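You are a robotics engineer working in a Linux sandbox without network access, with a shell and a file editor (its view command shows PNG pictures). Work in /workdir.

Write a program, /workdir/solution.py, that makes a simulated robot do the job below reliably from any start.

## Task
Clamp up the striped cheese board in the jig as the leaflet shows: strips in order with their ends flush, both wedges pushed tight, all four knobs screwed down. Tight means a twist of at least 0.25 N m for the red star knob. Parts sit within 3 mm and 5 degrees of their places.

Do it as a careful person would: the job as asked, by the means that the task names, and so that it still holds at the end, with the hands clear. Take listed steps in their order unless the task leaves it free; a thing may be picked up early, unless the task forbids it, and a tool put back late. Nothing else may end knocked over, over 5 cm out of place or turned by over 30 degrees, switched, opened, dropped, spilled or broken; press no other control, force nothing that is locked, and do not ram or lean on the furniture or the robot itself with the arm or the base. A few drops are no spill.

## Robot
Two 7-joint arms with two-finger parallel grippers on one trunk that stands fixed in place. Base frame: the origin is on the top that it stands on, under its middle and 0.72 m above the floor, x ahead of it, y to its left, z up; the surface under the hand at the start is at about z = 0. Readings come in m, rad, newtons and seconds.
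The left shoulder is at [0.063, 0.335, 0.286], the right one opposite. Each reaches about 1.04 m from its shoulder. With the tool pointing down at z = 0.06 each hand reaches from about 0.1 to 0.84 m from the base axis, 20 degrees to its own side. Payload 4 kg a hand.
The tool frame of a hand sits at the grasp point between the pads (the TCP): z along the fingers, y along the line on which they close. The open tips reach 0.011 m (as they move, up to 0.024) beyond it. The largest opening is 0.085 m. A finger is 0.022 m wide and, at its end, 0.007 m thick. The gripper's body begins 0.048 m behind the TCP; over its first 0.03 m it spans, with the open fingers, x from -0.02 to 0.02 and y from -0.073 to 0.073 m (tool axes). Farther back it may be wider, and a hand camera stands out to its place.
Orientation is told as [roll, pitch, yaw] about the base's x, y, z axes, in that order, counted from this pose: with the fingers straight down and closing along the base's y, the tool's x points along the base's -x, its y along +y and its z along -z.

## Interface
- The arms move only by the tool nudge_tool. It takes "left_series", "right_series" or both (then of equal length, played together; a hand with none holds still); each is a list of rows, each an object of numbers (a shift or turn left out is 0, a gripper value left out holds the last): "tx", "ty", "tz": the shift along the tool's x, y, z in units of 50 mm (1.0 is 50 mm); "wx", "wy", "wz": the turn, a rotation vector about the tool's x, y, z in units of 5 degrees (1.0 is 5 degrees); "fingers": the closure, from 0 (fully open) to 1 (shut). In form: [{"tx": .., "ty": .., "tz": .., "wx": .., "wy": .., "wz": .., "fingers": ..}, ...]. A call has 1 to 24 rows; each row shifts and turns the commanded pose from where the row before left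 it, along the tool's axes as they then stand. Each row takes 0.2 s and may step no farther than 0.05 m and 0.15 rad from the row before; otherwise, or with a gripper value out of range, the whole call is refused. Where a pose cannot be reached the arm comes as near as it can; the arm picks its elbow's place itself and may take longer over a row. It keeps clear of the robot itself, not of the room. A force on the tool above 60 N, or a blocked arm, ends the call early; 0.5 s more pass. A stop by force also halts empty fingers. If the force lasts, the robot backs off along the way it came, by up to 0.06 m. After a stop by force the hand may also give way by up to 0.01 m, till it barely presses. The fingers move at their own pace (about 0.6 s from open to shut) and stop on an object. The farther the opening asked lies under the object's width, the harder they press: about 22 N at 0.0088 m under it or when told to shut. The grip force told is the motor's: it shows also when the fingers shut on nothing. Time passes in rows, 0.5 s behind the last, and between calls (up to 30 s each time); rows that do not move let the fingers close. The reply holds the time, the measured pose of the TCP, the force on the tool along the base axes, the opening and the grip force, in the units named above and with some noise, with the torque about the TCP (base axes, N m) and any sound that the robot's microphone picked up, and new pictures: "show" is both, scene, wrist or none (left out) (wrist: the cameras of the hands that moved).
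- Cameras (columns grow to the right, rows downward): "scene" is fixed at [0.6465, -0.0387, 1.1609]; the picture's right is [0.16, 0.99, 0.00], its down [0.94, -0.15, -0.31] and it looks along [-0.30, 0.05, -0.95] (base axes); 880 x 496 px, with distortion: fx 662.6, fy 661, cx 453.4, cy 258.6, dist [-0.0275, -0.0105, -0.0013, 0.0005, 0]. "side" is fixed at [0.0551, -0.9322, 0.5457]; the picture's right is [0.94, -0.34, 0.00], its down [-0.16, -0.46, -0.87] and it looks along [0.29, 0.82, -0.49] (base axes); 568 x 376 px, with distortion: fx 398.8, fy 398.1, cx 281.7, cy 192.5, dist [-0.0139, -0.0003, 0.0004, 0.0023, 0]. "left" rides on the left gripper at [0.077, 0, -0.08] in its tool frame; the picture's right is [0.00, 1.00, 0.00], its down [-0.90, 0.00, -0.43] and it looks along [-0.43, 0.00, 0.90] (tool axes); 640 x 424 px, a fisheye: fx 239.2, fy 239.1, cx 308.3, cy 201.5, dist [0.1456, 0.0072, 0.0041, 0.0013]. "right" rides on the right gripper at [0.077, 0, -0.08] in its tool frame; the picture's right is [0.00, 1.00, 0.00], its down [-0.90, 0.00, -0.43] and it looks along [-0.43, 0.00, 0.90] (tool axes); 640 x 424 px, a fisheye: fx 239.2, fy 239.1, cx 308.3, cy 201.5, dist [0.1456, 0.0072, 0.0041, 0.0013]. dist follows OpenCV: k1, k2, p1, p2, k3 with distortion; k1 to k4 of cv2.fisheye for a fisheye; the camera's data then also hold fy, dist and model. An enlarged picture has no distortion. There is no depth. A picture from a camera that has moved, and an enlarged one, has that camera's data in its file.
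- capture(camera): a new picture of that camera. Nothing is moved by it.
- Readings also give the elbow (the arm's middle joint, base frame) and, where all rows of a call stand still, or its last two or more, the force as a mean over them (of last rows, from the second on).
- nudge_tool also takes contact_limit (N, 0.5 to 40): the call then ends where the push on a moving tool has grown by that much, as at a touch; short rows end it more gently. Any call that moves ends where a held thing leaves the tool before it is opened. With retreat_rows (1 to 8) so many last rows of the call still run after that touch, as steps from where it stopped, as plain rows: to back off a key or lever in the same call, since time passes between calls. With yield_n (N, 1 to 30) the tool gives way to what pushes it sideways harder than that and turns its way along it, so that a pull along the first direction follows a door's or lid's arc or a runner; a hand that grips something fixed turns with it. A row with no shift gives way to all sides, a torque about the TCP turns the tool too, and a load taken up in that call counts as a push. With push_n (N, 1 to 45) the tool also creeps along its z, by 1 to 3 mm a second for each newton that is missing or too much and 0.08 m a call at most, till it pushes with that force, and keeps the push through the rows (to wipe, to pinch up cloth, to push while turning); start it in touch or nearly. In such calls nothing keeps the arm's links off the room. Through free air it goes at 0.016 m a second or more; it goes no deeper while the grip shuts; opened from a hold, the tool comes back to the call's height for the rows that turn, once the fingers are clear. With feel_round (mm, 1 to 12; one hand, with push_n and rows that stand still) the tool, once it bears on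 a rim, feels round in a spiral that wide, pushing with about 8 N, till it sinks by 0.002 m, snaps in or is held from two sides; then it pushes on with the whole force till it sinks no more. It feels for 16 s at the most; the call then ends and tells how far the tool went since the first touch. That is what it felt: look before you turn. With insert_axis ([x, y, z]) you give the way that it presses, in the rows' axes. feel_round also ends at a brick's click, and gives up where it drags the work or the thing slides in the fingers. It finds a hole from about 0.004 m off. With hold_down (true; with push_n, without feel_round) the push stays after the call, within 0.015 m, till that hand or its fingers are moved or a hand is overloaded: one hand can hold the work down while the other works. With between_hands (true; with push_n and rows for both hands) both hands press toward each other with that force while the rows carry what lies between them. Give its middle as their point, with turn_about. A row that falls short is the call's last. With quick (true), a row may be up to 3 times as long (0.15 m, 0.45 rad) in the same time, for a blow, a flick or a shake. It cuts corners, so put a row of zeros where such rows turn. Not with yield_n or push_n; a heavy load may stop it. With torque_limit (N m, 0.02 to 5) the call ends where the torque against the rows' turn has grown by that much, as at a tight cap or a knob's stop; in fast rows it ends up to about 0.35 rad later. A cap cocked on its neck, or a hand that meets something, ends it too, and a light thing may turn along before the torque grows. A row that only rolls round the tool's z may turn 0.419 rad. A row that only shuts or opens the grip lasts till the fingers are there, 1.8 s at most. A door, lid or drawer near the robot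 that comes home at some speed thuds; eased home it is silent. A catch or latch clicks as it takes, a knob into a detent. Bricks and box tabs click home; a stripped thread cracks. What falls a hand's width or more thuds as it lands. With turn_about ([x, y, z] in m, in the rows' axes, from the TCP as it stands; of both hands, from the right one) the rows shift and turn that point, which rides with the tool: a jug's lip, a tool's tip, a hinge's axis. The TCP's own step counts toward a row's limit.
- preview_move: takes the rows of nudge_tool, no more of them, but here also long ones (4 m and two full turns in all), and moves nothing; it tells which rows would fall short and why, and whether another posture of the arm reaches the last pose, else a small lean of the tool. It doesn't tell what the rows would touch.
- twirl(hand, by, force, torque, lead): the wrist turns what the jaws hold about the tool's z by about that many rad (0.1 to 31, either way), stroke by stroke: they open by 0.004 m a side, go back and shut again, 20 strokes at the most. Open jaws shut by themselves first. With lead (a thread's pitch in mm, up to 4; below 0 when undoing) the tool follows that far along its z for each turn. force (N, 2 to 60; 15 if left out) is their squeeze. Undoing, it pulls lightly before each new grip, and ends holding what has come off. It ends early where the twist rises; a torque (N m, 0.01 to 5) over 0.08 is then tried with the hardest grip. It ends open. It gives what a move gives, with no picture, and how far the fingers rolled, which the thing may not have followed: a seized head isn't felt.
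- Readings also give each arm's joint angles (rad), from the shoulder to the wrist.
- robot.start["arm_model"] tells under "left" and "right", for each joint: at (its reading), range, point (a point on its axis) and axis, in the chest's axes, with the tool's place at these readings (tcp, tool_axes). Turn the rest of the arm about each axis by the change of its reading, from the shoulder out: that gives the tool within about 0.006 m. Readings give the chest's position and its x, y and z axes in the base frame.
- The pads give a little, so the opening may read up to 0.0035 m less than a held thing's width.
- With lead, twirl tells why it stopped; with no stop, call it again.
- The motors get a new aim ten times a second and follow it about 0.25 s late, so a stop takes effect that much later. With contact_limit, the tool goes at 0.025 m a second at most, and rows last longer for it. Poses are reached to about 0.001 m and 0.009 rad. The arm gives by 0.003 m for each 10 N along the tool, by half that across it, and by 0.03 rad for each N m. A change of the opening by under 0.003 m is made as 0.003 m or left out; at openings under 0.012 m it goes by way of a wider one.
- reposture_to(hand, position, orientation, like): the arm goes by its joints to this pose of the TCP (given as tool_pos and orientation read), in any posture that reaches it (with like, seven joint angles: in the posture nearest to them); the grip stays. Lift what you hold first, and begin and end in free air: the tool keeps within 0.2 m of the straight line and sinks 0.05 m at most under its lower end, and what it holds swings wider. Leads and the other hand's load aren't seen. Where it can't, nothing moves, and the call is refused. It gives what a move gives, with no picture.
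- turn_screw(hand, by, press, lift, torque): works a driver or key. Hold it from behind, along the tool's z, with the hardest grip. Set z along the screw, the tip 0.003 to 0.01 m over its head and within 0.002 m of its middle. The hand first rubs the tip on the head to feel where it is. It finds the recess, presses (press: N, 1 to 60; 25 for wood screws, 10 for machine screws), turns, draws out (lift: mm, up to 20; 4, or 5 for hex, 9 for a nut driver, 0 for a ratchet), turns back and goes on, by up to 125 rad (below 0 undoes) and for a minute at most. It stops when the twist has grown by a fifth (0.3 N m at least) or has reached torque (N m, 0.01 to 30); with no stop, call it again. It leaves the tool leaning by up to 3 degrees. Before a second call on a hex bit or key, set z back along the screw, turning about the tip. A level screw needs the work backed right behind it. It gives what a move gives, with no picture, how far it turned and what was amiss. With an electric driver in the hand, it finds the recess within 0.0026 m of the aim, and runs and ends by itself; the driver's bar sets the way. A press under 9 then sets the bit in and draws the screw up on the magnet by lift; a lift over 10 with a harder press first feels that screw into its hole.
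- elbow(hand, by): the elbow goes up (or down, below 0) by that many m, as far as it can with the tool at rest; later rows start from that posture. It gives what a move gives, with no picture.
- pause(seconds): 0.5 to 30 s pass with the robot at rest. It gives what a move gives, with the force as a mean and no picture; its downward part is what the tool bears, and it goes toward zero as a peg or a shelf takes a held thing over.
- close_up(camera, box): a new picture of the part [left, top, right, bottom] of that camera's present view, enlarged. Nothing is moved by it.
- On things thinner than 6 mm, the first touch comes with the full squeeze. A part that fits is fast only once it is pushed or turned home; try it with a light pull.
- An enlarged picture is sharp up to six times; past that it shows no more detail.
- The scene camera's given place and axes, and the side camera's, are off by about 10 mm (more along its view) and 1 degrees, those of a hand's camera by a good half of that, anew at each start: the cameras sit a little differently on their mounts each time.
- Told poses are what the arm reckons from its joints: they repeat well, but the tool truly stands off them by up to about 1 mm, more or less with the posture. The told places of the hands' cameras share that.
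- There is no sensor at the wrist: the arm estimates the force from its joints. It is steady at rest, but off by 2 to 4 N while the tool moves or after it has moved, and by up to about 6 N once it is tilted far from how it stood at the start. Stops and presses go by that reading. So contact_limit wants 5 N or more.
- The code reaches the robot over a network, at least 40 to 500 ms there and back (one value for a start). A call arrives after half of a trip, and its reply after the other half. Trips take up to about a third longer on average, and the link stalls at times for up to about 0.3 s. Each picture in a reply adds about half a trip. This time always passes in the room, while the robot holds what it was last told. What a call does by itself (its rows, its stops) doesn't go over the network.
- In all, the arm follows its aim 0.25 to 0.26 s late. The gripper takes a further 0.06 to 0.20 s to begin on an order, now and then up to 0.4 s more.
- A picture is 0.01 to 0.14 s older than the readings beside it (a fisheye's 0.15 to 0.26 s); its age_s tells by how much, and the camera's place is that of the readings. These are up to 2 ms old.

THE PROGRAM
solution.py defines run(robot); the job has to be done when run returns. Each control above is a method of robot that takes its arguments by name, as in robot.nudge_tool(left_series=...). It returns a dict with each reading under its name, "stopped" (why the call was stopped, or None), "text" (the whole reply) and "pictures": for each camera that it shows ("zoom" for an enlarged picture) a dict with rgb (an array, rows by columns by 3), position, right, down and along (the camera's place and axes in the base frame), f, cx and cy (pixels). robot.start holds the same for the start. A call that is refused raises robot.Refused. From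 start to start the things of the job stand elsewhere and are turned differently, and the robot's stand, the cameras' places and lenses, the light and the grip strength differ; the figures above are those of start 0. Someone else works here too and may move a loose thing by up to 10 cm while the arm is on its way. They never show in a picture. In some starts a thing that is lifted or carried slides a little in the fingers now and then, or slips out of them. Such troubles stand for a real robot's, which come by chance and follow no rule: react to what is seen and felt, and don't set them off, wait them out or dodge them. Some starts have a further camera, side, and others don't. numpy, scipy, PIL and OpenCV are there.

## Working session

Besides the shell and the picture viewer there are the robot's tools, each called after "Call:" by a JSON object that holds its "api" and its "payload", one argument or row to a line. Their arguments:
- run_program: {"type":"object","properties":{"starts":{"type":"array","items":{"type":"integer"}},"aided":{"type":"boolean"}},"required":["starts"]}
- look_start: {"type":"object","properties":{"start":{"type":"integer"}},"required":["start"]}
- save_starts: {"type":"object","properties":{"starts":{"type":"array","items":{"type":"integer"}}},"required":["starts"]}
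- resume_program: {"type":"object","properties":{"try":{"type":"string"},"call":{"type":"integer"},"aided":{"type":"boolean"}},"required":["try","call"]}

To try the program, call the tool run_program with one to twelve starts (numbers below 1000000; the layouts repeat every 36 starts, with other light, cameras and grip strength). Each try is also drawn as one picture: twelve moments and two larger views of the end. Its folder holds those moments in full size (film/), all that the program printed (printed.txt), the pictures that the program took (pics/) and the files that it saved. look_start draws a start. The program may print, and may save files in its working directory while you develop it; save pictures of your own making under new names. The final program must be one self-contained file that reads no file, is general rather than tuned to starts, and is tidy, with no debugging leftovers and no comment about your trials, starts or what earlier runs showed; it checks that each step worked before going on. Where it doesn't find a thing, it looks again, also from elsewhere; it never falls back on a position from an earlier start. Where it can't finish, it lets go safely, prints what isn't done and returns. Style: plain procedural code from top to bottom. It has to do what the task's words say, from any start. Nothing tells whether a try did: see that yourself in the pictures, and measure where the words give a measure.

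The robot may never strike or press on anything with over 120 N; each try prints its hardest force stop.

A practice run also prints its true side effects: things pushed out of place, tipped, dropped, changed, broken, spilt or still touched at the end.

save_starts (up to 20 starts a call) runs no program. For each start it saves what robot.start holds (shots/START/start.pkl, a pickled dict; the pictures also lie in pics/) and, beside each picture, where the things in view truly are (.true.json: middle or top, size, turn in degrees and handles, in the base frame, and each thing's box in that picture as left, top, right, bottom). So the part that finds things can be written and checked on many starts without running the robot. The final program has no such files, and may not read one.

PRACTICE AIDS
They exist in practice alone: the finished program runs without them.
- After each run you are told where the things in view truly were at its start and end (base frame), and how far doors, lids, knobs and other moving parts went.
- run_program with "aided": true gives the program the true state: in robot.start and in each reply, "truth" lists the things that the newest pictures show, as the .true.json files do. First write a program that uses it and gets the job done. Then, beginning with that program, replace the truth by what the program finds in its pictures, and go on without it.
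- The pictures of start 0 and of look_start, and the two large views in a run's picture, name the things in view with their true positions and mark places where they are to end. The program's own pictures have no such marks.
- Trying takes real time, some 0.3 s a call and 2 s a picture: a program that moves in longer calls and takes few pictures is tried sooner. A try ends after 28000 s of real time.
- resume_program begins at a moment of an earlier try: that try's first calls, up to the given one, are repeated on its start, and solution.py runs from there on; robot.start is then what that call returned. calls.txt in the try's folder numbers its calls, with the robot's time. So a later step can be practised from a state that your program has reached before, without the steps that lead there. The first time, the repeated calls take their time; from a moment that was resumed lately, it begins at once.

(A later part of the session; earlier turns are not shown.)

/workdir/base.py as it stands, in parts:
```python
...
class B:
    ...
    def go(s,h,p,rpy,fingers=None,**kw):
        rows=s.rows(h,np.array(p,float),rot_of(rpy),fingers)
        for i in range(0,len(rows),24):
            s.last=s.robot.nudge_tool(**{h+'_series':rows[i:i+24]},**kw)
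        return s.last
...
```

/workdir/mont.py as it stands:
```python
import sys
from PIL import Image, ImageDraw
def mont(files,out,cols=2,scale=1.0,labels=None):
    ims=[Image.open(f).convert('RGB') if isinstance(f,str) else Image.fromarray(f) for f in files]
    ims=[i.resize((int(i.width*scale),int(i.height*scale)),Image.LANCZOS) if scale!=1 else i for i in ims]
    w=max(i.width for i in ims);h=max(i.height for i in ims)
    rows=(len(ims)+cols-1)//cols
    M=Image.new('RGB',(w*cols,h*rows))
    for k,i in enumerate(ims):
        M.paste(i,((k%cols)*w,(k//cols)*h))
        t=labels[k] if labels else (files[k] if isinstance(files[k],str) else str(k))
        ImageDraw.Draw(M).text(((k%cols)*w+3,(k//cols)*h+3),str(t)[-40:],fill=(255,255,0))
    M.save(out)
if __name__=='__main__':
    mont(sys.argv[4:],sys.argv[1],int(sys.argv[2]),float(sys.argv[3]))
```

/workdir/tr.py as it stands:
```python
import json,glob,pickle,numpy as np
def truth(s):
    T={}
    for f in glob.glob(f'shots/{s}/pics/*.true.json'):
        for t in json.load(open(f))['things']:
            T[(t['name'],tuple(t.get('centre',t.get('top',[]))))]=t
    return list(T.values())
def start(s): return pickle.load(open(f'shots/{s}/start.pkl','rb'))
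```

View /workdir/v/a.png

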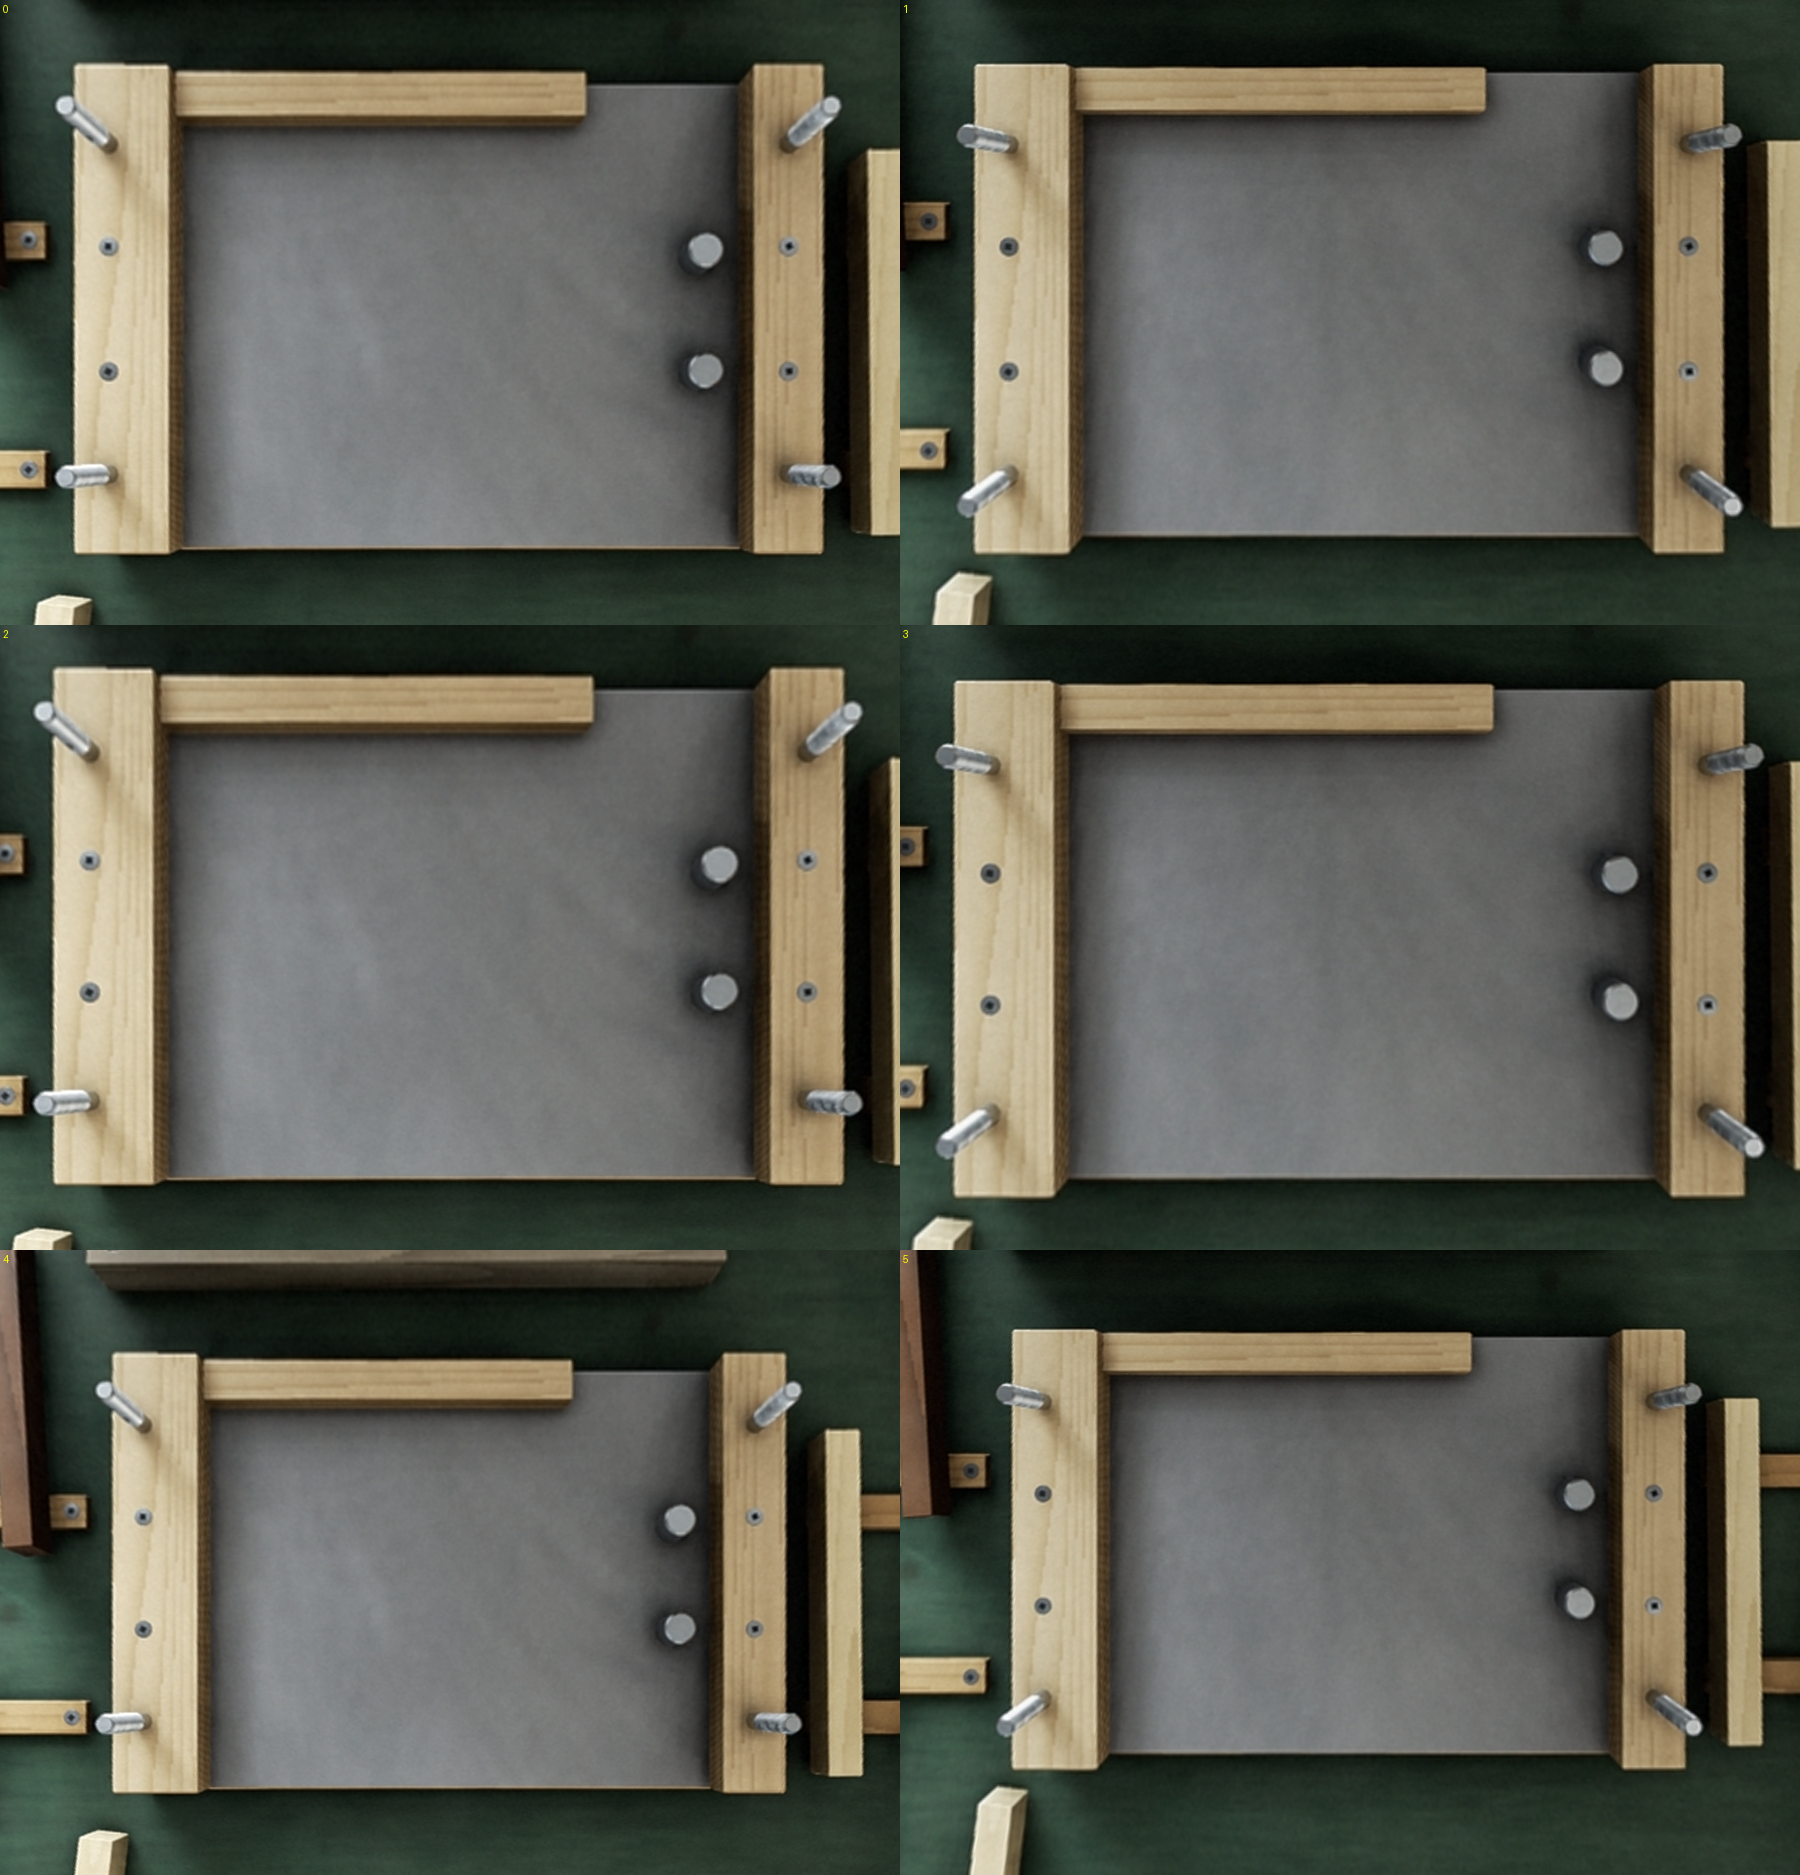

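```bash
cd /workdir; cat base.py > solution.py; cat >> solution.py <<'E'
import pickle,time,os
np.set_printoptions(precision=4,suppress=True,linewidth=200)
def run(robot):
    b=B(robot)
    def show(tag):
        r=b.last; print(tag,r['time_s'],r['right_tool_pos'],r['right_orientation'],r['right_contact_force'],r['right_ft_torque'],r['right_gripper_width'],r['right_gripper_force'],r['stopped'])
    def n(rows,tag,**kw):
        b.last=robot.nudge_tool(right_series=rows,**kw); show(tag)
    b.go('left',[0.35,0.55,0.35],[0,0,-0.3])
    b.go('right',[0.33,0.02,0.1],[0,0,0],fingers=1);show('go')
    for i in range(3): n([{}],'zero')
    for i in range(4): n([{'ty':0.004}],'y+0.2')
    for i in range(4): n([{'ty':-0.004}],'y-0.2')
    for i in range(4): n([{'wz':0.04}],'wz+3.5mrad')
    for i in range(4): n([{'wz':-0.04}],'wz-3.5mrad')
    for i in range(3): n([{'wy':0.04}],'wy+3.5mrad')
    for i in range(3): n([{'wy':-0.04}],'wy-3.5mrad')
    n([{'ty':0.9}]*3,'y+135');n([{'ty':-0.9}]*3,'y-135');n([{'tx':0.9}]*2,'x');n([{'tx':-0.9}]*2,'x')
    n([{'wz':1.6}]*8,'wz');n([{'wz':-1.6}]*8,'wz');
    for f in (1,0.8,0.6,0.4,0):
        b.go('right',[0.33,0.02,0.052],[0,0,0],fingers=f);b.last=robot.pause(seconds=0.6);show('above %s'%f)
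        n([{'tz':0.1}]*6,'touch',contact_limit=5)
        if f==1:print(b.last['text'])
        b.last=robot.pause(seconds=0.6);show(' rest')
        n([{}]*3,' zero')
    b.go('right',[0.33,0.02,0.06],[0,0,0],fingers=1)
    for d in (0.002,0.005,0.008,0.012,0.017):
        b.go('right',[0.33,0.11,0.037+0.0245-d],[0,0,0]);show('side %s'%d)
        n([{'ty':0.1}]*6,'touch',contact_limit=5)
        b.last=robot.pause(seconds=0.6);show(' rest')
    n([{'ty':0.02}]*10,'push',contact_limit=30)
    b.last=robot.pause(seconds=0.6);show(' rest')
    for d in (0.002,0.009):
        b.go('right',[0.405,0.05,0.030+0.0245-d],[0,0,0]);show('stop %s'%d)
        n([{'tx':-0.1}]*6,'touch',contact_limit=5)
        b.last=robot.pause(seconds=0.6);show(' rest')
    b.go('right',[0.33,0.02,0.1],[0,0,0])
E

```

```text
(no output)
```

Call:
{"api": "run_program", "payload": {
  "starts": [0]
}}

```text
start 0: the program ran to its end; ended at 93 s after 83 calls; force stops 0; side effects: none; picture: runs/007_start0/film.png
truly, at the start (base frame, m): walnut strip middle [0.343, 0.345, 0.016], turned -90.0 degrees; maple strip middle [0.336, -0.162, 0.016], turned -89.0 degrees; padauk strip middle [0.231, 0.276, 0.013], turned -102.0 degrees; maple strip middle [0.318, -0.379, 0.016], turned -91.0 degrees; walnut strip middle [0.339, 0.436, 0.016], turned -91.0 degrees; cherry strip middle [0.32, -0.238, 0.016], turned -97.0 degrees; walnut strip middle [0.441, 0.225, 0.013], turned 95.0 degrees; maple strip middle [0.342, 0.4, 0.016], turned -90.0 degrees; padauk strip middle [0.254, -0.343, 0.014], turned -86.0 degrees; maple strip middle [0.147, 0.195, 0.01], turned -97.0 degrees; walnut strip middle [0.28, -0.489, 0.01], turned 104.0 degrees; pressure bar middle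 [0.333, -0.43, 0.015], turned -90.0 degrees; yellow wedge middle [0.465, -0.327, 0.016], turned 14.0 degrees; clamping caul middle [0.505, 0.04, 0.012], turned -90.0 degrees; yellow wedge middle [0.462, -0.246, 0.016], turned 168.0 degrees; clamping caul middle [0.56, -0.351, 0.012], turned -80.0 degrees
truly, at the end (base frame, m): walnut strip middle [0.343, 0.345, 0.016], turned -90.0 degrees; maple strip middle [0.336, -0.162, 0.016], turned -89.0 degrees; padauk strip middle [0.231, 0.276, 0.013], turned -102.0 degrees; maple strip middle [0.318, -0.379, 0.016], turned -91.0 degrees; walnut strip middle [0.339, 0.436, 0.016], turned -91.0 degrees; cherry strip middle [0.32, -0.238, 0.016], turned -97.0 degrees; walnut strip middle [0.441, 0.225, 0.013], turned 95.0 degrees; maple strip middle [0.342, 0.4, 0.016], turned -90.0 degrees; padauk strip middle [0.254, -0.343, 0.014], turned -86.0 degrees; maple strip middle [0.147, 0.195, 0.01], turned -97.0 degrees; walnut strip middle [0.28, -0.489, 0.01], turned 104.0 degrees; pressure bar middle [0.333, -0.43, 0.015], turned -90.0 degrees; yellow wedge middle [0.465, -0.327, 0.016], turned 14.0 degrees; clamping caul middle [0.505, 0.04, 0.012], turned -90.0 degrees; yellow wedge middle [0.462, -0.246, 0.016], turned 168.0 degrees; clamping caul middle [0.56, -0.351, 0.012], turned -80.0 degrees
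-0.16] 0.0 16.3 stopped in row 4 (right hand): the force on the tool changed by as much as was asked; the commanded pose now lies on the row's line, as far along as the tool got
 rest 74.4 [0.3295, 0.1214, 0.0541] [0.004, -0.003, 0.002] [-0.7, 0.2, 0.1] [-0.07, -0.2, -0.17] 0.0 16.6 None
side 0.012 75.2 [0.3299, 0.11, 0.0496] [-0.002, 0.007, 0.002] [-0.5, 1.1, -0.3] [-0.1, -0.05, -0.14] 0.0 15.4 None
touch 76.5 [0.3303, 0.1196, 0.049] [-0.003, 0.007, 0.002] [-0.1, -1.0, -0.5] [0.02, -0.13, -0.09] 0.0 16.0 stopped in row 4 (right hand): the force on the tool changed by as much as was asked; the commanded pose now lies on the row's line, as far along as the tool got
 rest 77.7 [0.3304, 0.1196, 0.049] [-0.003, 0.007, 0.002] [-0.4, -0.6, -0.5] [0.01, -0.13, -0.09] 0.0 16.4 None
side 0.017 78.5 [0.3299, 0.1098, 0.0453] [0.005, -0.004, 0.002] [-1.4, 0.5, -0.1] [-0.1, -0.2, -0.11] 0.0 16.6 None
touch 79.9 [0.3299, 0.1194, 0.0445] [-0.002, -0.002, 0.0] [-0.8, -1.2, 0.3] [0.06, -0.15, 0.01] 0.0 15.6 stopped in row 4 (right hand): the force on the tool changed by as much as was asked; the commanded pose now lies on the row's line, as far along as the tool got
 rest 81.0 [0.3302, 0.1193, 0.0446] [-0.002, -0.002, 0.0] [-1.0, -1.0, -0.2] [0.05, -0.17, 0.02] 0.0 16.0 None
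push 83.6 [0.3302, 0.1196, 0.0448] [-0.017, 0.0, -0.005] [-3.5, -17.9, 6.5] [-0.01, -0.24, -0.04] 0.0 16.1 None
 rest 84.8 [0.3302, 0.1196, 0.0448] [-0.017, 0.0, -0.005] [-3.1, -17.9, 6.5] [-0.01, -0.17, -0.04] 0.0 16.0 None
stop 0.002 86.0 [0.4047, 0.0605, 0.0518] [0.019, -0.004, 0.007] [-1.6, 1.1, 0.0] [-0.16, -0.47, -0.13] 0.0 16.4 None
touch 87.5 [0.417, 0.0598, 0.0507] [0.014, 0.002, 0.005] [-1.4, 0.4, -0.3] [-0.23, -0.24, -0.18] 0.0 16.0 stopped in row 5 (right hand): the force on the tool changed by as much as was asked; the commanded pose now lies on the row's line, as far along as the tool got
 rest 88.7 [0.417, 0.0601, 0.0509] [0.014, 0.002, 0.007] [-1.1, 0.6, -0.3] [-0.24, -0.27, -0.18] 0.0 15.8 None
stop 0.009 89.4 [0.405, 0.051, 0.0466] [0.005, -0.007, -0.002] [-0.2, 1.0, -0.4] [-0.14, -0.17, -0.27] 0.0 16.5 None
touch 90.9 [0.4169, 0.0501, 0.0461] [0.003, -0.005, -0.002] [-2.2, 0.0, 0.0] [-0.12, -0.22, -0.08] 0.0 16.8 stopped in row 5 (right hand): the force on the tool changed by as much as was asked; the commanded pose now lies on the row's line, as far along as the tool got
 rest 92.1 [0.4168, 0.0501, 0.0461] [0.005, -0.005, -0.002] [-1.8, 0.4, 0.1] [-0.14, -0.25, -0.08] 0.0 16.7 None
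```

```bash
cd /workdir; cat runs/007*/printed.txt
```

```text
go 3.3 [0.3299, 0.0198, 0.1001] [-0.005, 0.003, -0.002] [0.5, 1.4, 0.6] [-0.37, 0.06, -0.07] 0.0 17.7 None
zero 4.1 [0.3298, 0.0197, 0.1002] [-0.002, 0.003, -0.002] [0.6, 0.7, 0.1] [-0.28, 0.02, -0.03] 0.0 17.7 None
zero 4.9 [0.3298, 0.0198, 0.1002] [-0.002, 0.003, -0.002] [0.7, 1.1, 0.2] [-0.34, 0.03, -0.03] 0.0 18.3 None
zero 5.6 [0.3298, 0.0197, 0.1002] [-0.002, 0.003, -0.002] [0.6, 0.7, 0.2] [-0.28, 0.01, -0.03] 0.0 17.8 None
y+0.2 6.4 [0.3298, 0.0198, 0.1002] [-0.002, 0.003, -0.002] [0.5, 1.0, 0.4] [-0.33, 0.01, -0.02] 0.0 18.5 None
y+0.2 7.2 [0.33, 0.0207, 0.1] [-0.002, 0.003, -0.002] [-0.1, 0.3, 0.0] [-0.09, -0.09, 0.0] 0.0 17.1 None
y+0.2 7.9 [0.33, 0.0206, 0.0998] [-0.002, 0.003, -0.002] [-0.2, 0.3, 0.0] [-0.11, -0.09, 0.0] 0.0 17.5 None
y+0.2 8.7 [0.33, 0.0206, 0.0999] [-0.002, 0.003, -0.002] [-0.1, 0.2, -0.3] [-0.08, -0.08, 0.0] 0.0 18.3 None
y-0.2 9.5 [0.33, 0.0206, 0.0999] [-0.002, 0.003, -0.002] [-0.1, 0.5, -0.3] [-0.12, -0.09, 0.0] 0.0 17.5 None
y-0.2 10.2 [0.33, 0.0206, 0.0999] [-0.002, 0.003, -0.002] [-0.1, 0.2, -0.1] [-0.08, -0.07, 0.0] 0.0 18.1 None
y-0.2 11.0 [0.33, 0.0206, 0.0999] [-0.002, 0.003, -0.002] [-0.1, 0.6, -0.4] [-0.13, -0.08, 0.0] 0.0 18.2 None
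y-0.2 11.8 [0.3299, 0.0198, 0.1] [-0.002, 0.003, -0.002] [-0.4, 0.7, -0.2] [-0.14, -0.05, -0.04] 0.0 18.2 None
wz+3.5mrad 12.5 [0.3299, 0.0198, 0.1001] [-0.002, 0.003, -0.002] [-0.7, 0.6, -0.3] [-0.13, -0.09, -0.04] 0.0 18.3 None
wz+3.5mrad 13.3 [0.3298, 0.0198, 0.1001] [-0.002, 0.003, -0.002] [-0.6, 0.7, -0.3] [-0.14, -0.09, -0.05] 0.0 17.6 None
wz+3.5mrad 14.1 [0.3299, 0.0198, 0.1] [-0.002, 0.003, -0.011] [-0.8, 0.5, -0.6] [-0.13, -0.12, -0.02] 0.0 17.4 None
wz+3.5mrad 14.8 [0.3299, 0.0198, 0.1] [-0.002, 0.003, -0.011] [-0.7, 0.4, -0.5] [-0.1, -0.09, -0.02] 0.0 17.8 None
wz-3.5mrad 15.6 [0.3299, 0.0198, 0.1] [-0.002, 0.003, -0.011] [-0.5, 0.4, -0.5] [-0.1, -0.08, -0.02] 0.0 17.7 None
wz-3.5mrad 16.4 [0.3299, 0.0198, 0.1] [-0.002, 0.003, -0.011] [-0.5, 0.6, -0.4] [-0.14, -0.07, -0.02] 0.0 17.8 None
wz-3.5mrad 17.1 [0.3298, 0.0198, 0.1] [-0.001, 0.003, -0.002] [-0.6, 0.4, -1.1] [-0.13, -0.17, -0.05] 0.0 18.5 None
wz-3.5mrad 17.9 [0.3298, 0.0198, 0.1] [-0.001, 0.003, -0.002] [-0.3, 0.4, -0.9] [-0.12, -0.14, -0.05] 0.0 17.5 None
wy+3.5mrad 18.6 [0.3298, 0.0198, 0.1] [-0.001, 0.003, -0.002] [-0.5, 0.4, -1.0] [-0.12, -0.17, -0.04] 0.0 17.6 None
wy+3.5mrad 19.4 [0.3299, 0.0198, 0.1] [-0.001, 0.003, -0.002] [-0.4, 0.5, -0.9] [-0.13, -0.14, -0.04] 0.0 17.1 None
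wy+3.5mrad 20.2 [0.3299, 0.0198, 0.1] [-0.002, 0.012, -0.002] [-0.9, 1.3, 0.0] [-0.24, -0.27, -0.07] 0.0 17.8 None
wy-3.5mrad 20.9 [0.3299, 0.0198, 0.0999] [-0.002, 0.012, -0.002] [-0.6, 1.0, 0.0] [-0.2, -0.24, -0.08] 0.0 18.5 None
wy-3.5mrad 21.7 [0.3298, 0.0199, 0.0999] [-0.002, 0.004, -0.002] [-0.8, 0.6, -0.5] [-0.18, -0.33, -0.05] 0.0 17.7 None
wy-3.5mrad 22.5 [0.3298, 0.0199, 0.1] [-0.002, 0.004, -0.002] [-1.0, 0.4, -0.4] [-0.15, -0.37, -0.06] 0.0 17.8 None
y+135 23.8 [0.3296, 0.1547, 0.1003] [-0.005, 0.004, -0.002] [-0.3, 0.0, -1.4] [0.04, -0.14, -0.09] 0.0 17.8 None
y-135 25.0 [0.33, 0.0201, 0.1006] [0.005, 0.0, 0.0] [0.1, 1.8, -1.2] [-0.32, -0.17, -0.16] 0.0 17.6 None
x 26.1 [0.2398, 0.0199, 0.0997] [0.0, -0.001, 0.0] [0.5, 1.3, -0.3] [-0.18, -0.02, -0.08] 0.0 17.8 None
x 27.0 [0.33, 0.0198, 0.1003] [0.002, 0.005, 0.0] [-1.4, 0.9, -1.1] [-0.12, -0.39, -0.21] 0.0 18.0 None
wz 29.2 [0.33, 0.0204, 0.0998] [-0.002, 0.0, -1.117] [0.4, 1.0, -0.1] [-0.18, -0.19, -0.07] 0.0 18.0 None
wz 31.4 [0.3304, 0.0195, 0.1002] [0.0, 0.004, 0.002] [-0.4, 0.5, -0.5] [-0.08, -0.2, -0.09] 0.0 17.5 None
above 1 33.5 [0.3293, 0.0204, 0.0518] [0.0, -0.005, 0.0] [-0.6, 0.3, 0.0] [-0.12, -0.27, -0.06] 0.0 17.8 None
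touch 34.9 [0.3294, 0.0202, 0.042] [-0.002, -0.004, 0.0] [-0.8, 1.0, 2.1] [-0.33, -0.17, -0.1] 0.0 17.6 stopped in row 4 (right hand): the force on the tool changed by as much as was asked; the commanded pose now lies on the row's line, as far along as the tool got
time_s: 34.9
left_tool_pos: [0.35, 0.5499, 0.3495]
left_orientation: [0.002, 0.002, -0.3]
left_contact_force: [0.3, -0.6, 1.1]
left_ft_torque: [0.12, 0.08, 0.01]
left_gripper_width: 0.0853
left_gripper_force: 0.0
left_joint angles: [0.288, 0.19, 1.145, 1.613, -0.173, 1.449, -1.969]
left_elbow: [0.1449, 0.3148, 0.6981]
right_tool_pos: [0.3294, 0.0202, 0.042]
right_orientation: [-0.002, -0.004, 0.0]
right_contact_force: [-0.8, 1.0, 2.1]
right_ft_torque: [-0.33, -0.17, -0.1]
right_gripper_width: 0.0
right_gripper_force: 17.6
right_joint angles: [0.852, 0.688, -0.093, 1.862, 0.112, 0.595, 2.126]
right_elbow: [0.2398, -0.1329, 0.6109]
right joints allow a turn about the tool's z of: [6.283, -1.745]
chest position: [0.0, 0.0, 0.2856]
chest axes: [[1.0, 0.0, 0.0], [0.0, 1.0, 0.0], [0.0, 0.0, 1.0]]
stopped in row 4 (right hand): the force on the tool changed by as much as was asked; the commanded pose now lies on the row's line, as far along as the tool got
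 rest 36.0 [0.3295, 0.0204, 0.042] [0.0, -0.004, 0.0] [-0.9, 1.4, 1.3] [-0.33, -0.24, -0.08] 0.0 17.9 None
 zero 37.2 [0.3295, 0.0204, 0.042] [0.0, -0.004, 0.0] [-0.8, 1.3, 1.5] [-0.31, -0.21, -0.08] 0.0 18.0 None
above 0.8 39.6 [0.3299, 0.0202, 0.0517] [0.0, -0.004, 0.0] [0.1, 0.6, -2.0] [-0.13, -0.1, -0.02] 0.0167 0.0 None
touch 40.9 [0.3297, 0.0201, 0.0424] [-0.002, -0.004, 0.0] [-1.1, -0.3, 1.5] [-0.03, -0.22, -0.04] 0.0167 0.1 stopped in row 4 (right hand): the force on the tool changed by as much as was asked; the commanded pose now lies on the row's line, as far along as the tool got
 rest 42.1 [0.3298, 0.0203, 0.0424] [0.0, -0.004, 0.0] [-1.0, 0.1, 0.9] [-0.03, -0.23, -0.05] 0.0167 0.0 None
 zero 43.3 [0.3298, 0.0203, 0.0424] [0.0, -0.004, 0.0] [-1.0, 0.3, 0.8] [-0.03, -0.24, -0.05] 0.0167 0.0 None
above 0.6 45.7 [0.33, 0.0201, 0.0514] [0.0, 0.005, 0.0] [-0.4, 0.9, -0.3] [-0.1, -0.22, -0.02] 0.034 0.0 None
touch 47.0 [0.33, 0.0197, 0.0415] [0.0, 0.005, 0.0] [-1.2, 0.1, 0.5] [-0.03, -0.29, -0.12] 0.034 0.2 stopped in row 4 (right hand): the force on the tool changed by as much as was asked; the commanded pose now lies on the row's line, as far along as the tool got
 rest 48.2 [0.3301, 0.0199, 0.0415] [0.0, 0.005, 0.0] [-1.1, 0.1, 0.4] [-0.01, -0.29, -0.12] 0.034 0.0 None
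 zero 49.4 [0.3301, 0.0199, 0.0415] [0.0, 0.005, 0.0] [-1.1, 0.4, 0.4] [-0.05, -0.29, -0.12] 0.034 0.2 None
above 0.4 51.8 [0.3302, 0.0204, 0.0516] [0.0, 0.005, 0.0] [-1.1, 1.5, 0.4] [-0.21, -0.33, -0.23] 0.0508 0.0 None
touch 53.3 [0.3304, 0.0203, 0.0387] [0.002, 0.004, 0.0] [-0.6, -0.2, 1.2] [-0.01, -0.07, -0.09] 0.0508 0.1 stopped in row 4 (right hand): the force on the tool changed by as much as was asked; the commanded pose now lies on the row's line, as far along as the tool got
 rest 54.4 [0.3304, 0.0203, 0.0387] [0.0, 0.005, 0.0] [-0.4, -0.1, 1.4] [-0.03, -0.06, -0.08] 0.0508 0.4 None
 zero 55.6 [0.3304, 0.0203, 0.0387] [0.0, 0.005, 0.0] [-0.4, -0.1, 1.2] [-0.02, -0.06, -0.08] 0.0508 0.0 None
above 0 58.0 [0.3299, 0.0195, 0.0516] [-0.002, -0.003, 0.0] [-0.2, 0.1, -1.3] [-0.02, -0.11, -0.1] 0.0848 0.0 None
touch 59.9 [0.3303, 0.0196, 0.0289] [0.0, -0.003, 0.0] [-0.7, -0.3, 1.7] [-0.09, -0.09, -0.08] 0.0853 0.6 stopped in row 6 (right hand): the force on the tool changed by as much as was asked; the commanded pose now lies on the row's line, as far along as the tool got
 rest 61.0 [0.3303, 0.0198, 0.0289] [0.0, -0.003, 0.0] [-0.9, -0.2, 1.5] [-0.07, -0.12, -0.08] 0.0853 0.2 None
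 zero 62.2 [0.3303, 0.0198, 0.0289] [0.0, -0.003, 0.0] [-0.8, 0.0, 1.4] [-0.08, -0.08, -0.09] 0.0853 0.2 None
side 0.002 64.7 [0.3299, 0.1106, 0.0589] [-0.002, 0.005, 0.002] [-0.4, 1.0, -1.2] [-0.05, -0.23, 0.0] 0.0 16.4 None
touch 66.3 [0.3311, 0.1279, 0.0606] [0.002, 0.005, 0.0] [0.0, -0.6, 0.0] [0.1, -0.19, -0.07] 0.0 16.1 stopped in row 5 (right hand): the force on the tool changed by as much as was asked; the commanded pose now lies on the row's line, as far along as the tool got
 rest 67.4 [0.3304, 0.128, 0.0603] [0.002, 0.003, 0.0] [1.2, -1.0, 1.8] [0.08, -0.24, -0.07] 0.0 15.9 None
side 0.005 68.2 [0.329, 0.1095, 0.056] [-0.004, -0.002, -0.007] [-1.1, 0.7, 0.3] [-0.18, -0.18, -0.12] 0.0 16.4 None
touch 69.9 [0.3298, 0.126, 0.0551] [-0.006, -0.002, -0.007] [-1.0, -0.7, 0.1] [-0.01, -0.21, -0.25] 0.0 15.8 stopped in row 5 (right hand): the force on the tool changed by as much as was asked; the commanded pose now lies on the row's line, as far along as the tool got
 rest 71.0 [0.3299, 0.126, 0.0551] [-0.006, -0.002, -0.007] [-1.3, -0.6, -0.4] [-0.01, -0.22, -0.23] 0.0 16.8 None
side 0.008 71.8 [0.3294, 0.1104, 0.0535] [0.005, -0.003, 0.002] [-0.4, 1.5, -1.1] [-0.17, -0.11, -0.06] 0.0 16.5 None
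touch 73.2 [0.3307, 0.122, 0.0545] [0.004, -0.003, 0.002] [-1.2, -0.8, 1.4] [-0.02, -0.37, -0.16] 0.0 16.3 stopped in row 4 (right hand): the force on the tool changed by as much as was asked; the commanded pose now lies on the row's line, as far along as the tool got
 rest 74.4 [0.3295, 0.1214, 0.0541] [0.004, -0.003, 0.002] [-0.7, 0.2, 0.1] [-0.07, -0.2, -0.17] 0.0 16.6 None
side 0.012 75.2 [0.3299, 0.11, 0.0496] [-0.002, 0.007, 0.002] [-0.5, 1.1, -0.3] [-0.1, -0.05, -0.14] 0.0 15.4 None
touch 76.5 [0.3303, 0.1196, 0.049] [-0.003, 0.007, 0.002] [-0.1, -1.0, -0.5] [0.02, -0.13, -0.09] 0.0 16.0 stopped in row 4 (right hand): the force on the tool changed by as much as was asked; the commanded pose now lies on the row's line, as far along as the tool got
 rest 77.7 [0.3304, 0.1196, 0.049] [-0.003, 0.007, 0.002] [-0.4, -0.6, -0.5] [0.01, -0.13, -0.09] 0.0 16.4 None
side 0.017 78.5 [0.3299, 0.1098, 0.0453] [0.005, -0.004, 0.002] [-1.4, 0.5, -0.1] [-0.1, -0.2, -0.11] 0.0 16.6 None
touch 79.9 [0.3299, 0.1194, 0.0445] [-0.002, -0.002, 0.0] [-0.8, -1.2, 0.3] [0.06, -0.15, 0.01] 0.0 15.6 stopped in row 4 (right hand): the force on the tool changed by as much as was asked; the commanded pose now lies on the row's line, as far along as the tool got
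 rest 81.0 [0.3302, 0.1193, 0.0446] [-0.002, -0.002, 0.0] [-1.0, -1.0, -0.2] [0.05, -0.17, 0.02] 0.0 16.0 None
push 83.6 [0.3302, 0.1196, 0.0448] [-0.017, 0.0, -0.005] [-3.5, -17.9, 6.5] [-0.01, -0.24, -0.04] 0.0 16.1 None
 rest 84.8 [0.3302, 0.1196, 0.0448] [-0.017, 0.0, -0.005] [-3.1, -17.9, 6.5] [-0.01, -0.17, -0.04] 0.0 16.0 None
stop 0.002 86.0 [0.4047, 0.0605, 0.0518] [0.019, -0.004, 0.007] [-1.6, 1.1, 0.0] [-0.16, -0.47, -0.13] 0.0 16.4 None
touch 87.5 [0.417, 0.0598, 0.0507] [0.014, 0.002, 0.005] [-1.4, 0.4, -0.3] [-0.23, -0.24, -0.18] 0.0 16.0 stopped in row 5 (right hand): the force on the tool changed by as much as was asked; the commanded pose now lies on the row's line, as far along as the tool got
 rest 88.7 [0.417, 0.0601, 0.0509] [0.014, 0.002, 0.007] [-1.1, 0.6, -0.3] [-0.24, -0.27, -0.18] 0.0 15.8 None
stop 0.009 89.4 [0.405, 0.051, 0.0466] [0.005, -0.007, -0.002] [-0.2, 1.0, -0.4] [-0.14, -0.17, -0.27] 0.0 16.5 None
touch 90.9 [0.4169, 0.0501, 0.0461] [0.003, -0.005, -0.002] [-2.2, 0.0, 0.0] [-0.12, -0.22, -0.08] 0.0 16.8 stopped in row 5 (right hand): the force on the tool changed by as much as was asked; the commanded pose now lies on the row's line, as far along as the tool got
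 rest 92.1 [0.4168, 0.0501, 0.0461] [0.005, -0.005, -0.002] [-1.8, 0.4, 0.1] [-0.14, -0.25, -0.08] 0.0 16.7 None
```

```bash
cd /workdir; cat > t.py <<'E'
from tr import *
import cv2
from mont import mont
def project(pic,P):
    d=(P-pic['position'])@np.c_[pic['right'],pic['down'],pic['along']]
    z=np.maximum(d[...,2],1e-3);x,y=d[...,0]/z,d[...,1]/z;r=np.hypot(x,y)+1e-9;k=pic['dist']
    if pic['model']=='fisheye':
        t=np.arctan(r);s=t*(1+k[0]*t**2+k[1]*t**4+k[2]*t**6+k[3]*t**8)/r
    else: s=1+k[0]*np.minimum(r,1)**2+k[1]*np.minimum(r,1)**4
    return np.stack([pic['cx']+pic['f']*x*s,pic['cy']+pic['fy']*y*s],-1)
res=0.004
X,Y=np.meshgrid(np.arange(0.05,0.75,res),np.arange(-0.7,1.0,res),indexing='ij')
def ortho(pic,z,X=X,Y=Y):
    uv=project(pic,np.stack([X,Y,X*0+z],-1)).astype(np.float32)
    return cv2.remap(cv2.GaussianBlur(pic['rgb'],(0,0),0.7),uv[...,0],uv[...,1],cv2.INTER_LINEAR)
g=np.arange(-45,46)*res;U,V=np.meshgrid(g,g,indexing='ij')
J={}
ims=[]
for s in range(36):
    d=start(s);out=[]
    for cam in('left','right','scene'):
        o=ortho(d['pictures'][cam],0.028).astype(np.float32);L=np.log(o+8)
        rg,gb=L[...,0]-L[...,1],L[...,1]-L[...,2]
        grey=((abs(rg)<0.1)&(abs(gb+0.03)<0.13)&(o[...,1]>40)).astype(np.float32);wood=((rg>-0.02)&(rg<0.35)&(gb>0.1)&(gb<0.7)&(o[...,1]>60)).astype(np.float32)
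        best=(0,)
        for a in np.radians([-10,-5,0,5,10]):
            u,v=U*np.cos(a)+V*np.sin(a),-U*np.sin(a)+V*np.cos(a)
            f=lambda im,m:cv2.filter2D(im,-1,m.astype(np.float32)/m.sum(),borderType=cv2.BORDER_CONSTANT)
            S=f(grey,(abs(u+.01)<.088)&(abs(v+.005)<.115))*f(wood,(abs(u)<.097)&(abs(v-.131)<.018))*f(wood,(abs(u)<.097)&(abs(v+.136)<.014))*f(wood,(abs(u-.089)<.009)&(abs(v-.032)<.08))
            i=np.unravel_index(S.argmax(),S.shape)
            best=max(best,(round(float(S[i]),2),round(float(X[i]),3),round(float(Y[i]),3),round(float(np.degrees(a)))))
        out.append(best)
    print(s,out);J[s]=max(out[:2])
    j=J[s];x,y=np.meshgrid(np.arange(0.45,-0.3,-0.003),np.arange(0.6,-0.8,-0.003),indexing='ij')
    ims.append(ortho(d['pictures']['scene'],0.0,x+out[2][1] if len(out[2])>1 and out[2][0]>.2 else x+j[1],y+out[2][2] if len(out[2])>1 and out[2][0]>.2 else y+j[2]))
mont(ims[:20],'v/a.png',4)
pickle.dump(J,open('J.pkl','wb'))
E
python3 t.py
```

```text
0 [(0.62, 0.35, 0.012, 0), (0.85, 0.35, 0.02, 0), (0.55, 0.342, 0.052, 0)]
1 [(0.91, 0.35, 0.016, 0), (0.91, 0.35, 0.024, 0), (0.03, 0.514, 0.052, 5)]
2 [(0.2, 0.35, 0.032, 0), (0.13, 0.346, 0.016, 0), (0.45, 0.326, 0.028, 0)]
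3 [(0.1, 0.394, 0.012, -5), (0.92, 0.346, 0.02, 0), (0.74, 0.346, 0.024, 0)]
4 [(0.87, 0.35, 0.012, 0), (0.87, 0.346, 0.016, 0), (0.77, 0.358, 0.016, 0)]
5 [(0.83, 0.342, 0.008, 0), (0.9, 0.342, 0.024, 0), (0.65, 0.354, 0.012, 0)]
6 [(0.1, 0.358, 0.016, 0), (0.76, 0.35, 0.02, 0), (0.05, 0.314, 0.028, 5)]
7 [(0.65, 0.346, -0.004, 0), (0.89, 0.346, 0.02, 0), (0.83, 0.358, 0.004, 0)]
8 [(0.25, 0.354, 0.028, 0), (0.29, 0.35, 0.028, 0), (0.49, 0.346, 0.02, 0)]
9 [(0.52, 0.354, 0.032, 0), (0.54, 0.346, 0.012, 0), (0.02, 0.342, 0.024, 0)]
10 [(0.45, 0.35, 0.052, 0), (0.87, 0.35, 0.064, 0), (0.67, 0.358, 0.044, 0)]
11 [(0.63, 0.342, 0.008, 0), (0.75, 0.35, 0.024, 0), (0.64, 0.338, 0.012, 0)]
12 [(0.19, 0.342, 0.412, 0), (0.68, 0.354, 0.42, 0), (0.03, 0.262, -0.552, 0)]
13 [(0.85, 0.346, 0.06, 0), (0.88, 0.346, 0.068, 0), (0.46, 0.366, 0.08, 0)]
14 [(0.21, 0.342, 0.072, 0), (0.91, 0.346, 0.06, 0), (0.51, 0.362, 0.088, 0)]
15 [(0.51, 0.35, 0.02, 0), (0.82, 0.346, 0.016, 0), (0.77, 0.362, 0.008, 0)]
16 [(0.4, 0.35, 0.072, 0), (0.69, 0.346, 0.072, 0), (0.4, 0.35, 0.048, 0)]
17 [(0.55, 0.35, 0.028, 0), (0.87, 0.354, 0.02, 0), (0.91, 0.362, 0.016, 0)]
18 [(0.86, 0.346, 0.036, 0), (0.75, 0.35, 0.016, 0), (0.03, 0.55, 0.016, 0)]
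19 [(0.81, 0.35, 0.076, 0), (0.74, 0.346, 0.072, 0), (0.91, 0.33, 0.056, 0)]
20 [(0.89, 0.354, 0.02, 0), (0.94, 0.334, 0.008, 0), (0.17, 0.35, 0.016, 0)]
21 [(0.5, 0.354, 0.056, 0), (0.9, 0.35, 0.08, 0), (0.42, 0.362, 0.06, 0)]
22 [(0.39, 0.35, 0.036, 0), (0.84, 0.342, 0.012, 0), (0.66, 0.346, 0.008, 0)]
23 [(0.76, 0.35, 0.016, 0), (0.67, 0.346, 0.02, 0), (0.7, 0.342, 0.032, 0)]
24 [(0.85, 0.35, 0.032, 0), (0.36, 0.354, 0.024, 0), (0.73, 0.338, 0.008, 0)]
25 [(0.81, 0.362, 0.032, 0), (0.78, 0.342, 0.024, 0), (0.01, 0.518, -0.012, -10)]
26 [(0.7, 0.35, 0.016, 0), (0.71, 0.35, 0.02, 0), (0.68, 0.35, 0.016, 0)]
27 [(0.73, 0.354, 0.0, 0), (0.89, 0.35, 0.024, 0), (0.78, 0.346, 0.028, 0)]
28 [(0.57, 0.35, 0.02, 0), (0.65, 0.346, 0.02, 0), (0.44, 0.342, 0.024, 0)]
29 [(0.36, 0.35, 0.52, 0), (0.59, 0.35, 0.52, 0), (0.43, 0.366, 0.516, 0)]
30 [(0.43, 0.338, -0.008, 0), (0.67, 0.346, 0.024, 0), (0.79, 0.346, 0.028, 0)]
31 [(0.68, 0.35, 0.06, 0), (0.9, 0.346, 0.076, 0), (0.88, 0.35, 0.088, 0)]
32 [(0.82, 0.342, 0.024, 0), (0.83, 0.342, 0.016, 0), (0.52, 0.342, 0.024, 0)]
33 [(0.12, 0.35, 0.068, 0), (0.8, 0.358, 0.068, 0), (0.04, 0.37, 0.056, 0)]
34 [(0.25, 0.342, 0.512, 0), (0.87, 0.35, 0.528, 0), (0.1, 0.63, 0.524, 0)]
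35 [(0.81, 0.35, 0.016, 0), (0.93, 0.338, 0.024, 0), (0.03, 0.562, 0.048, 5)]
```

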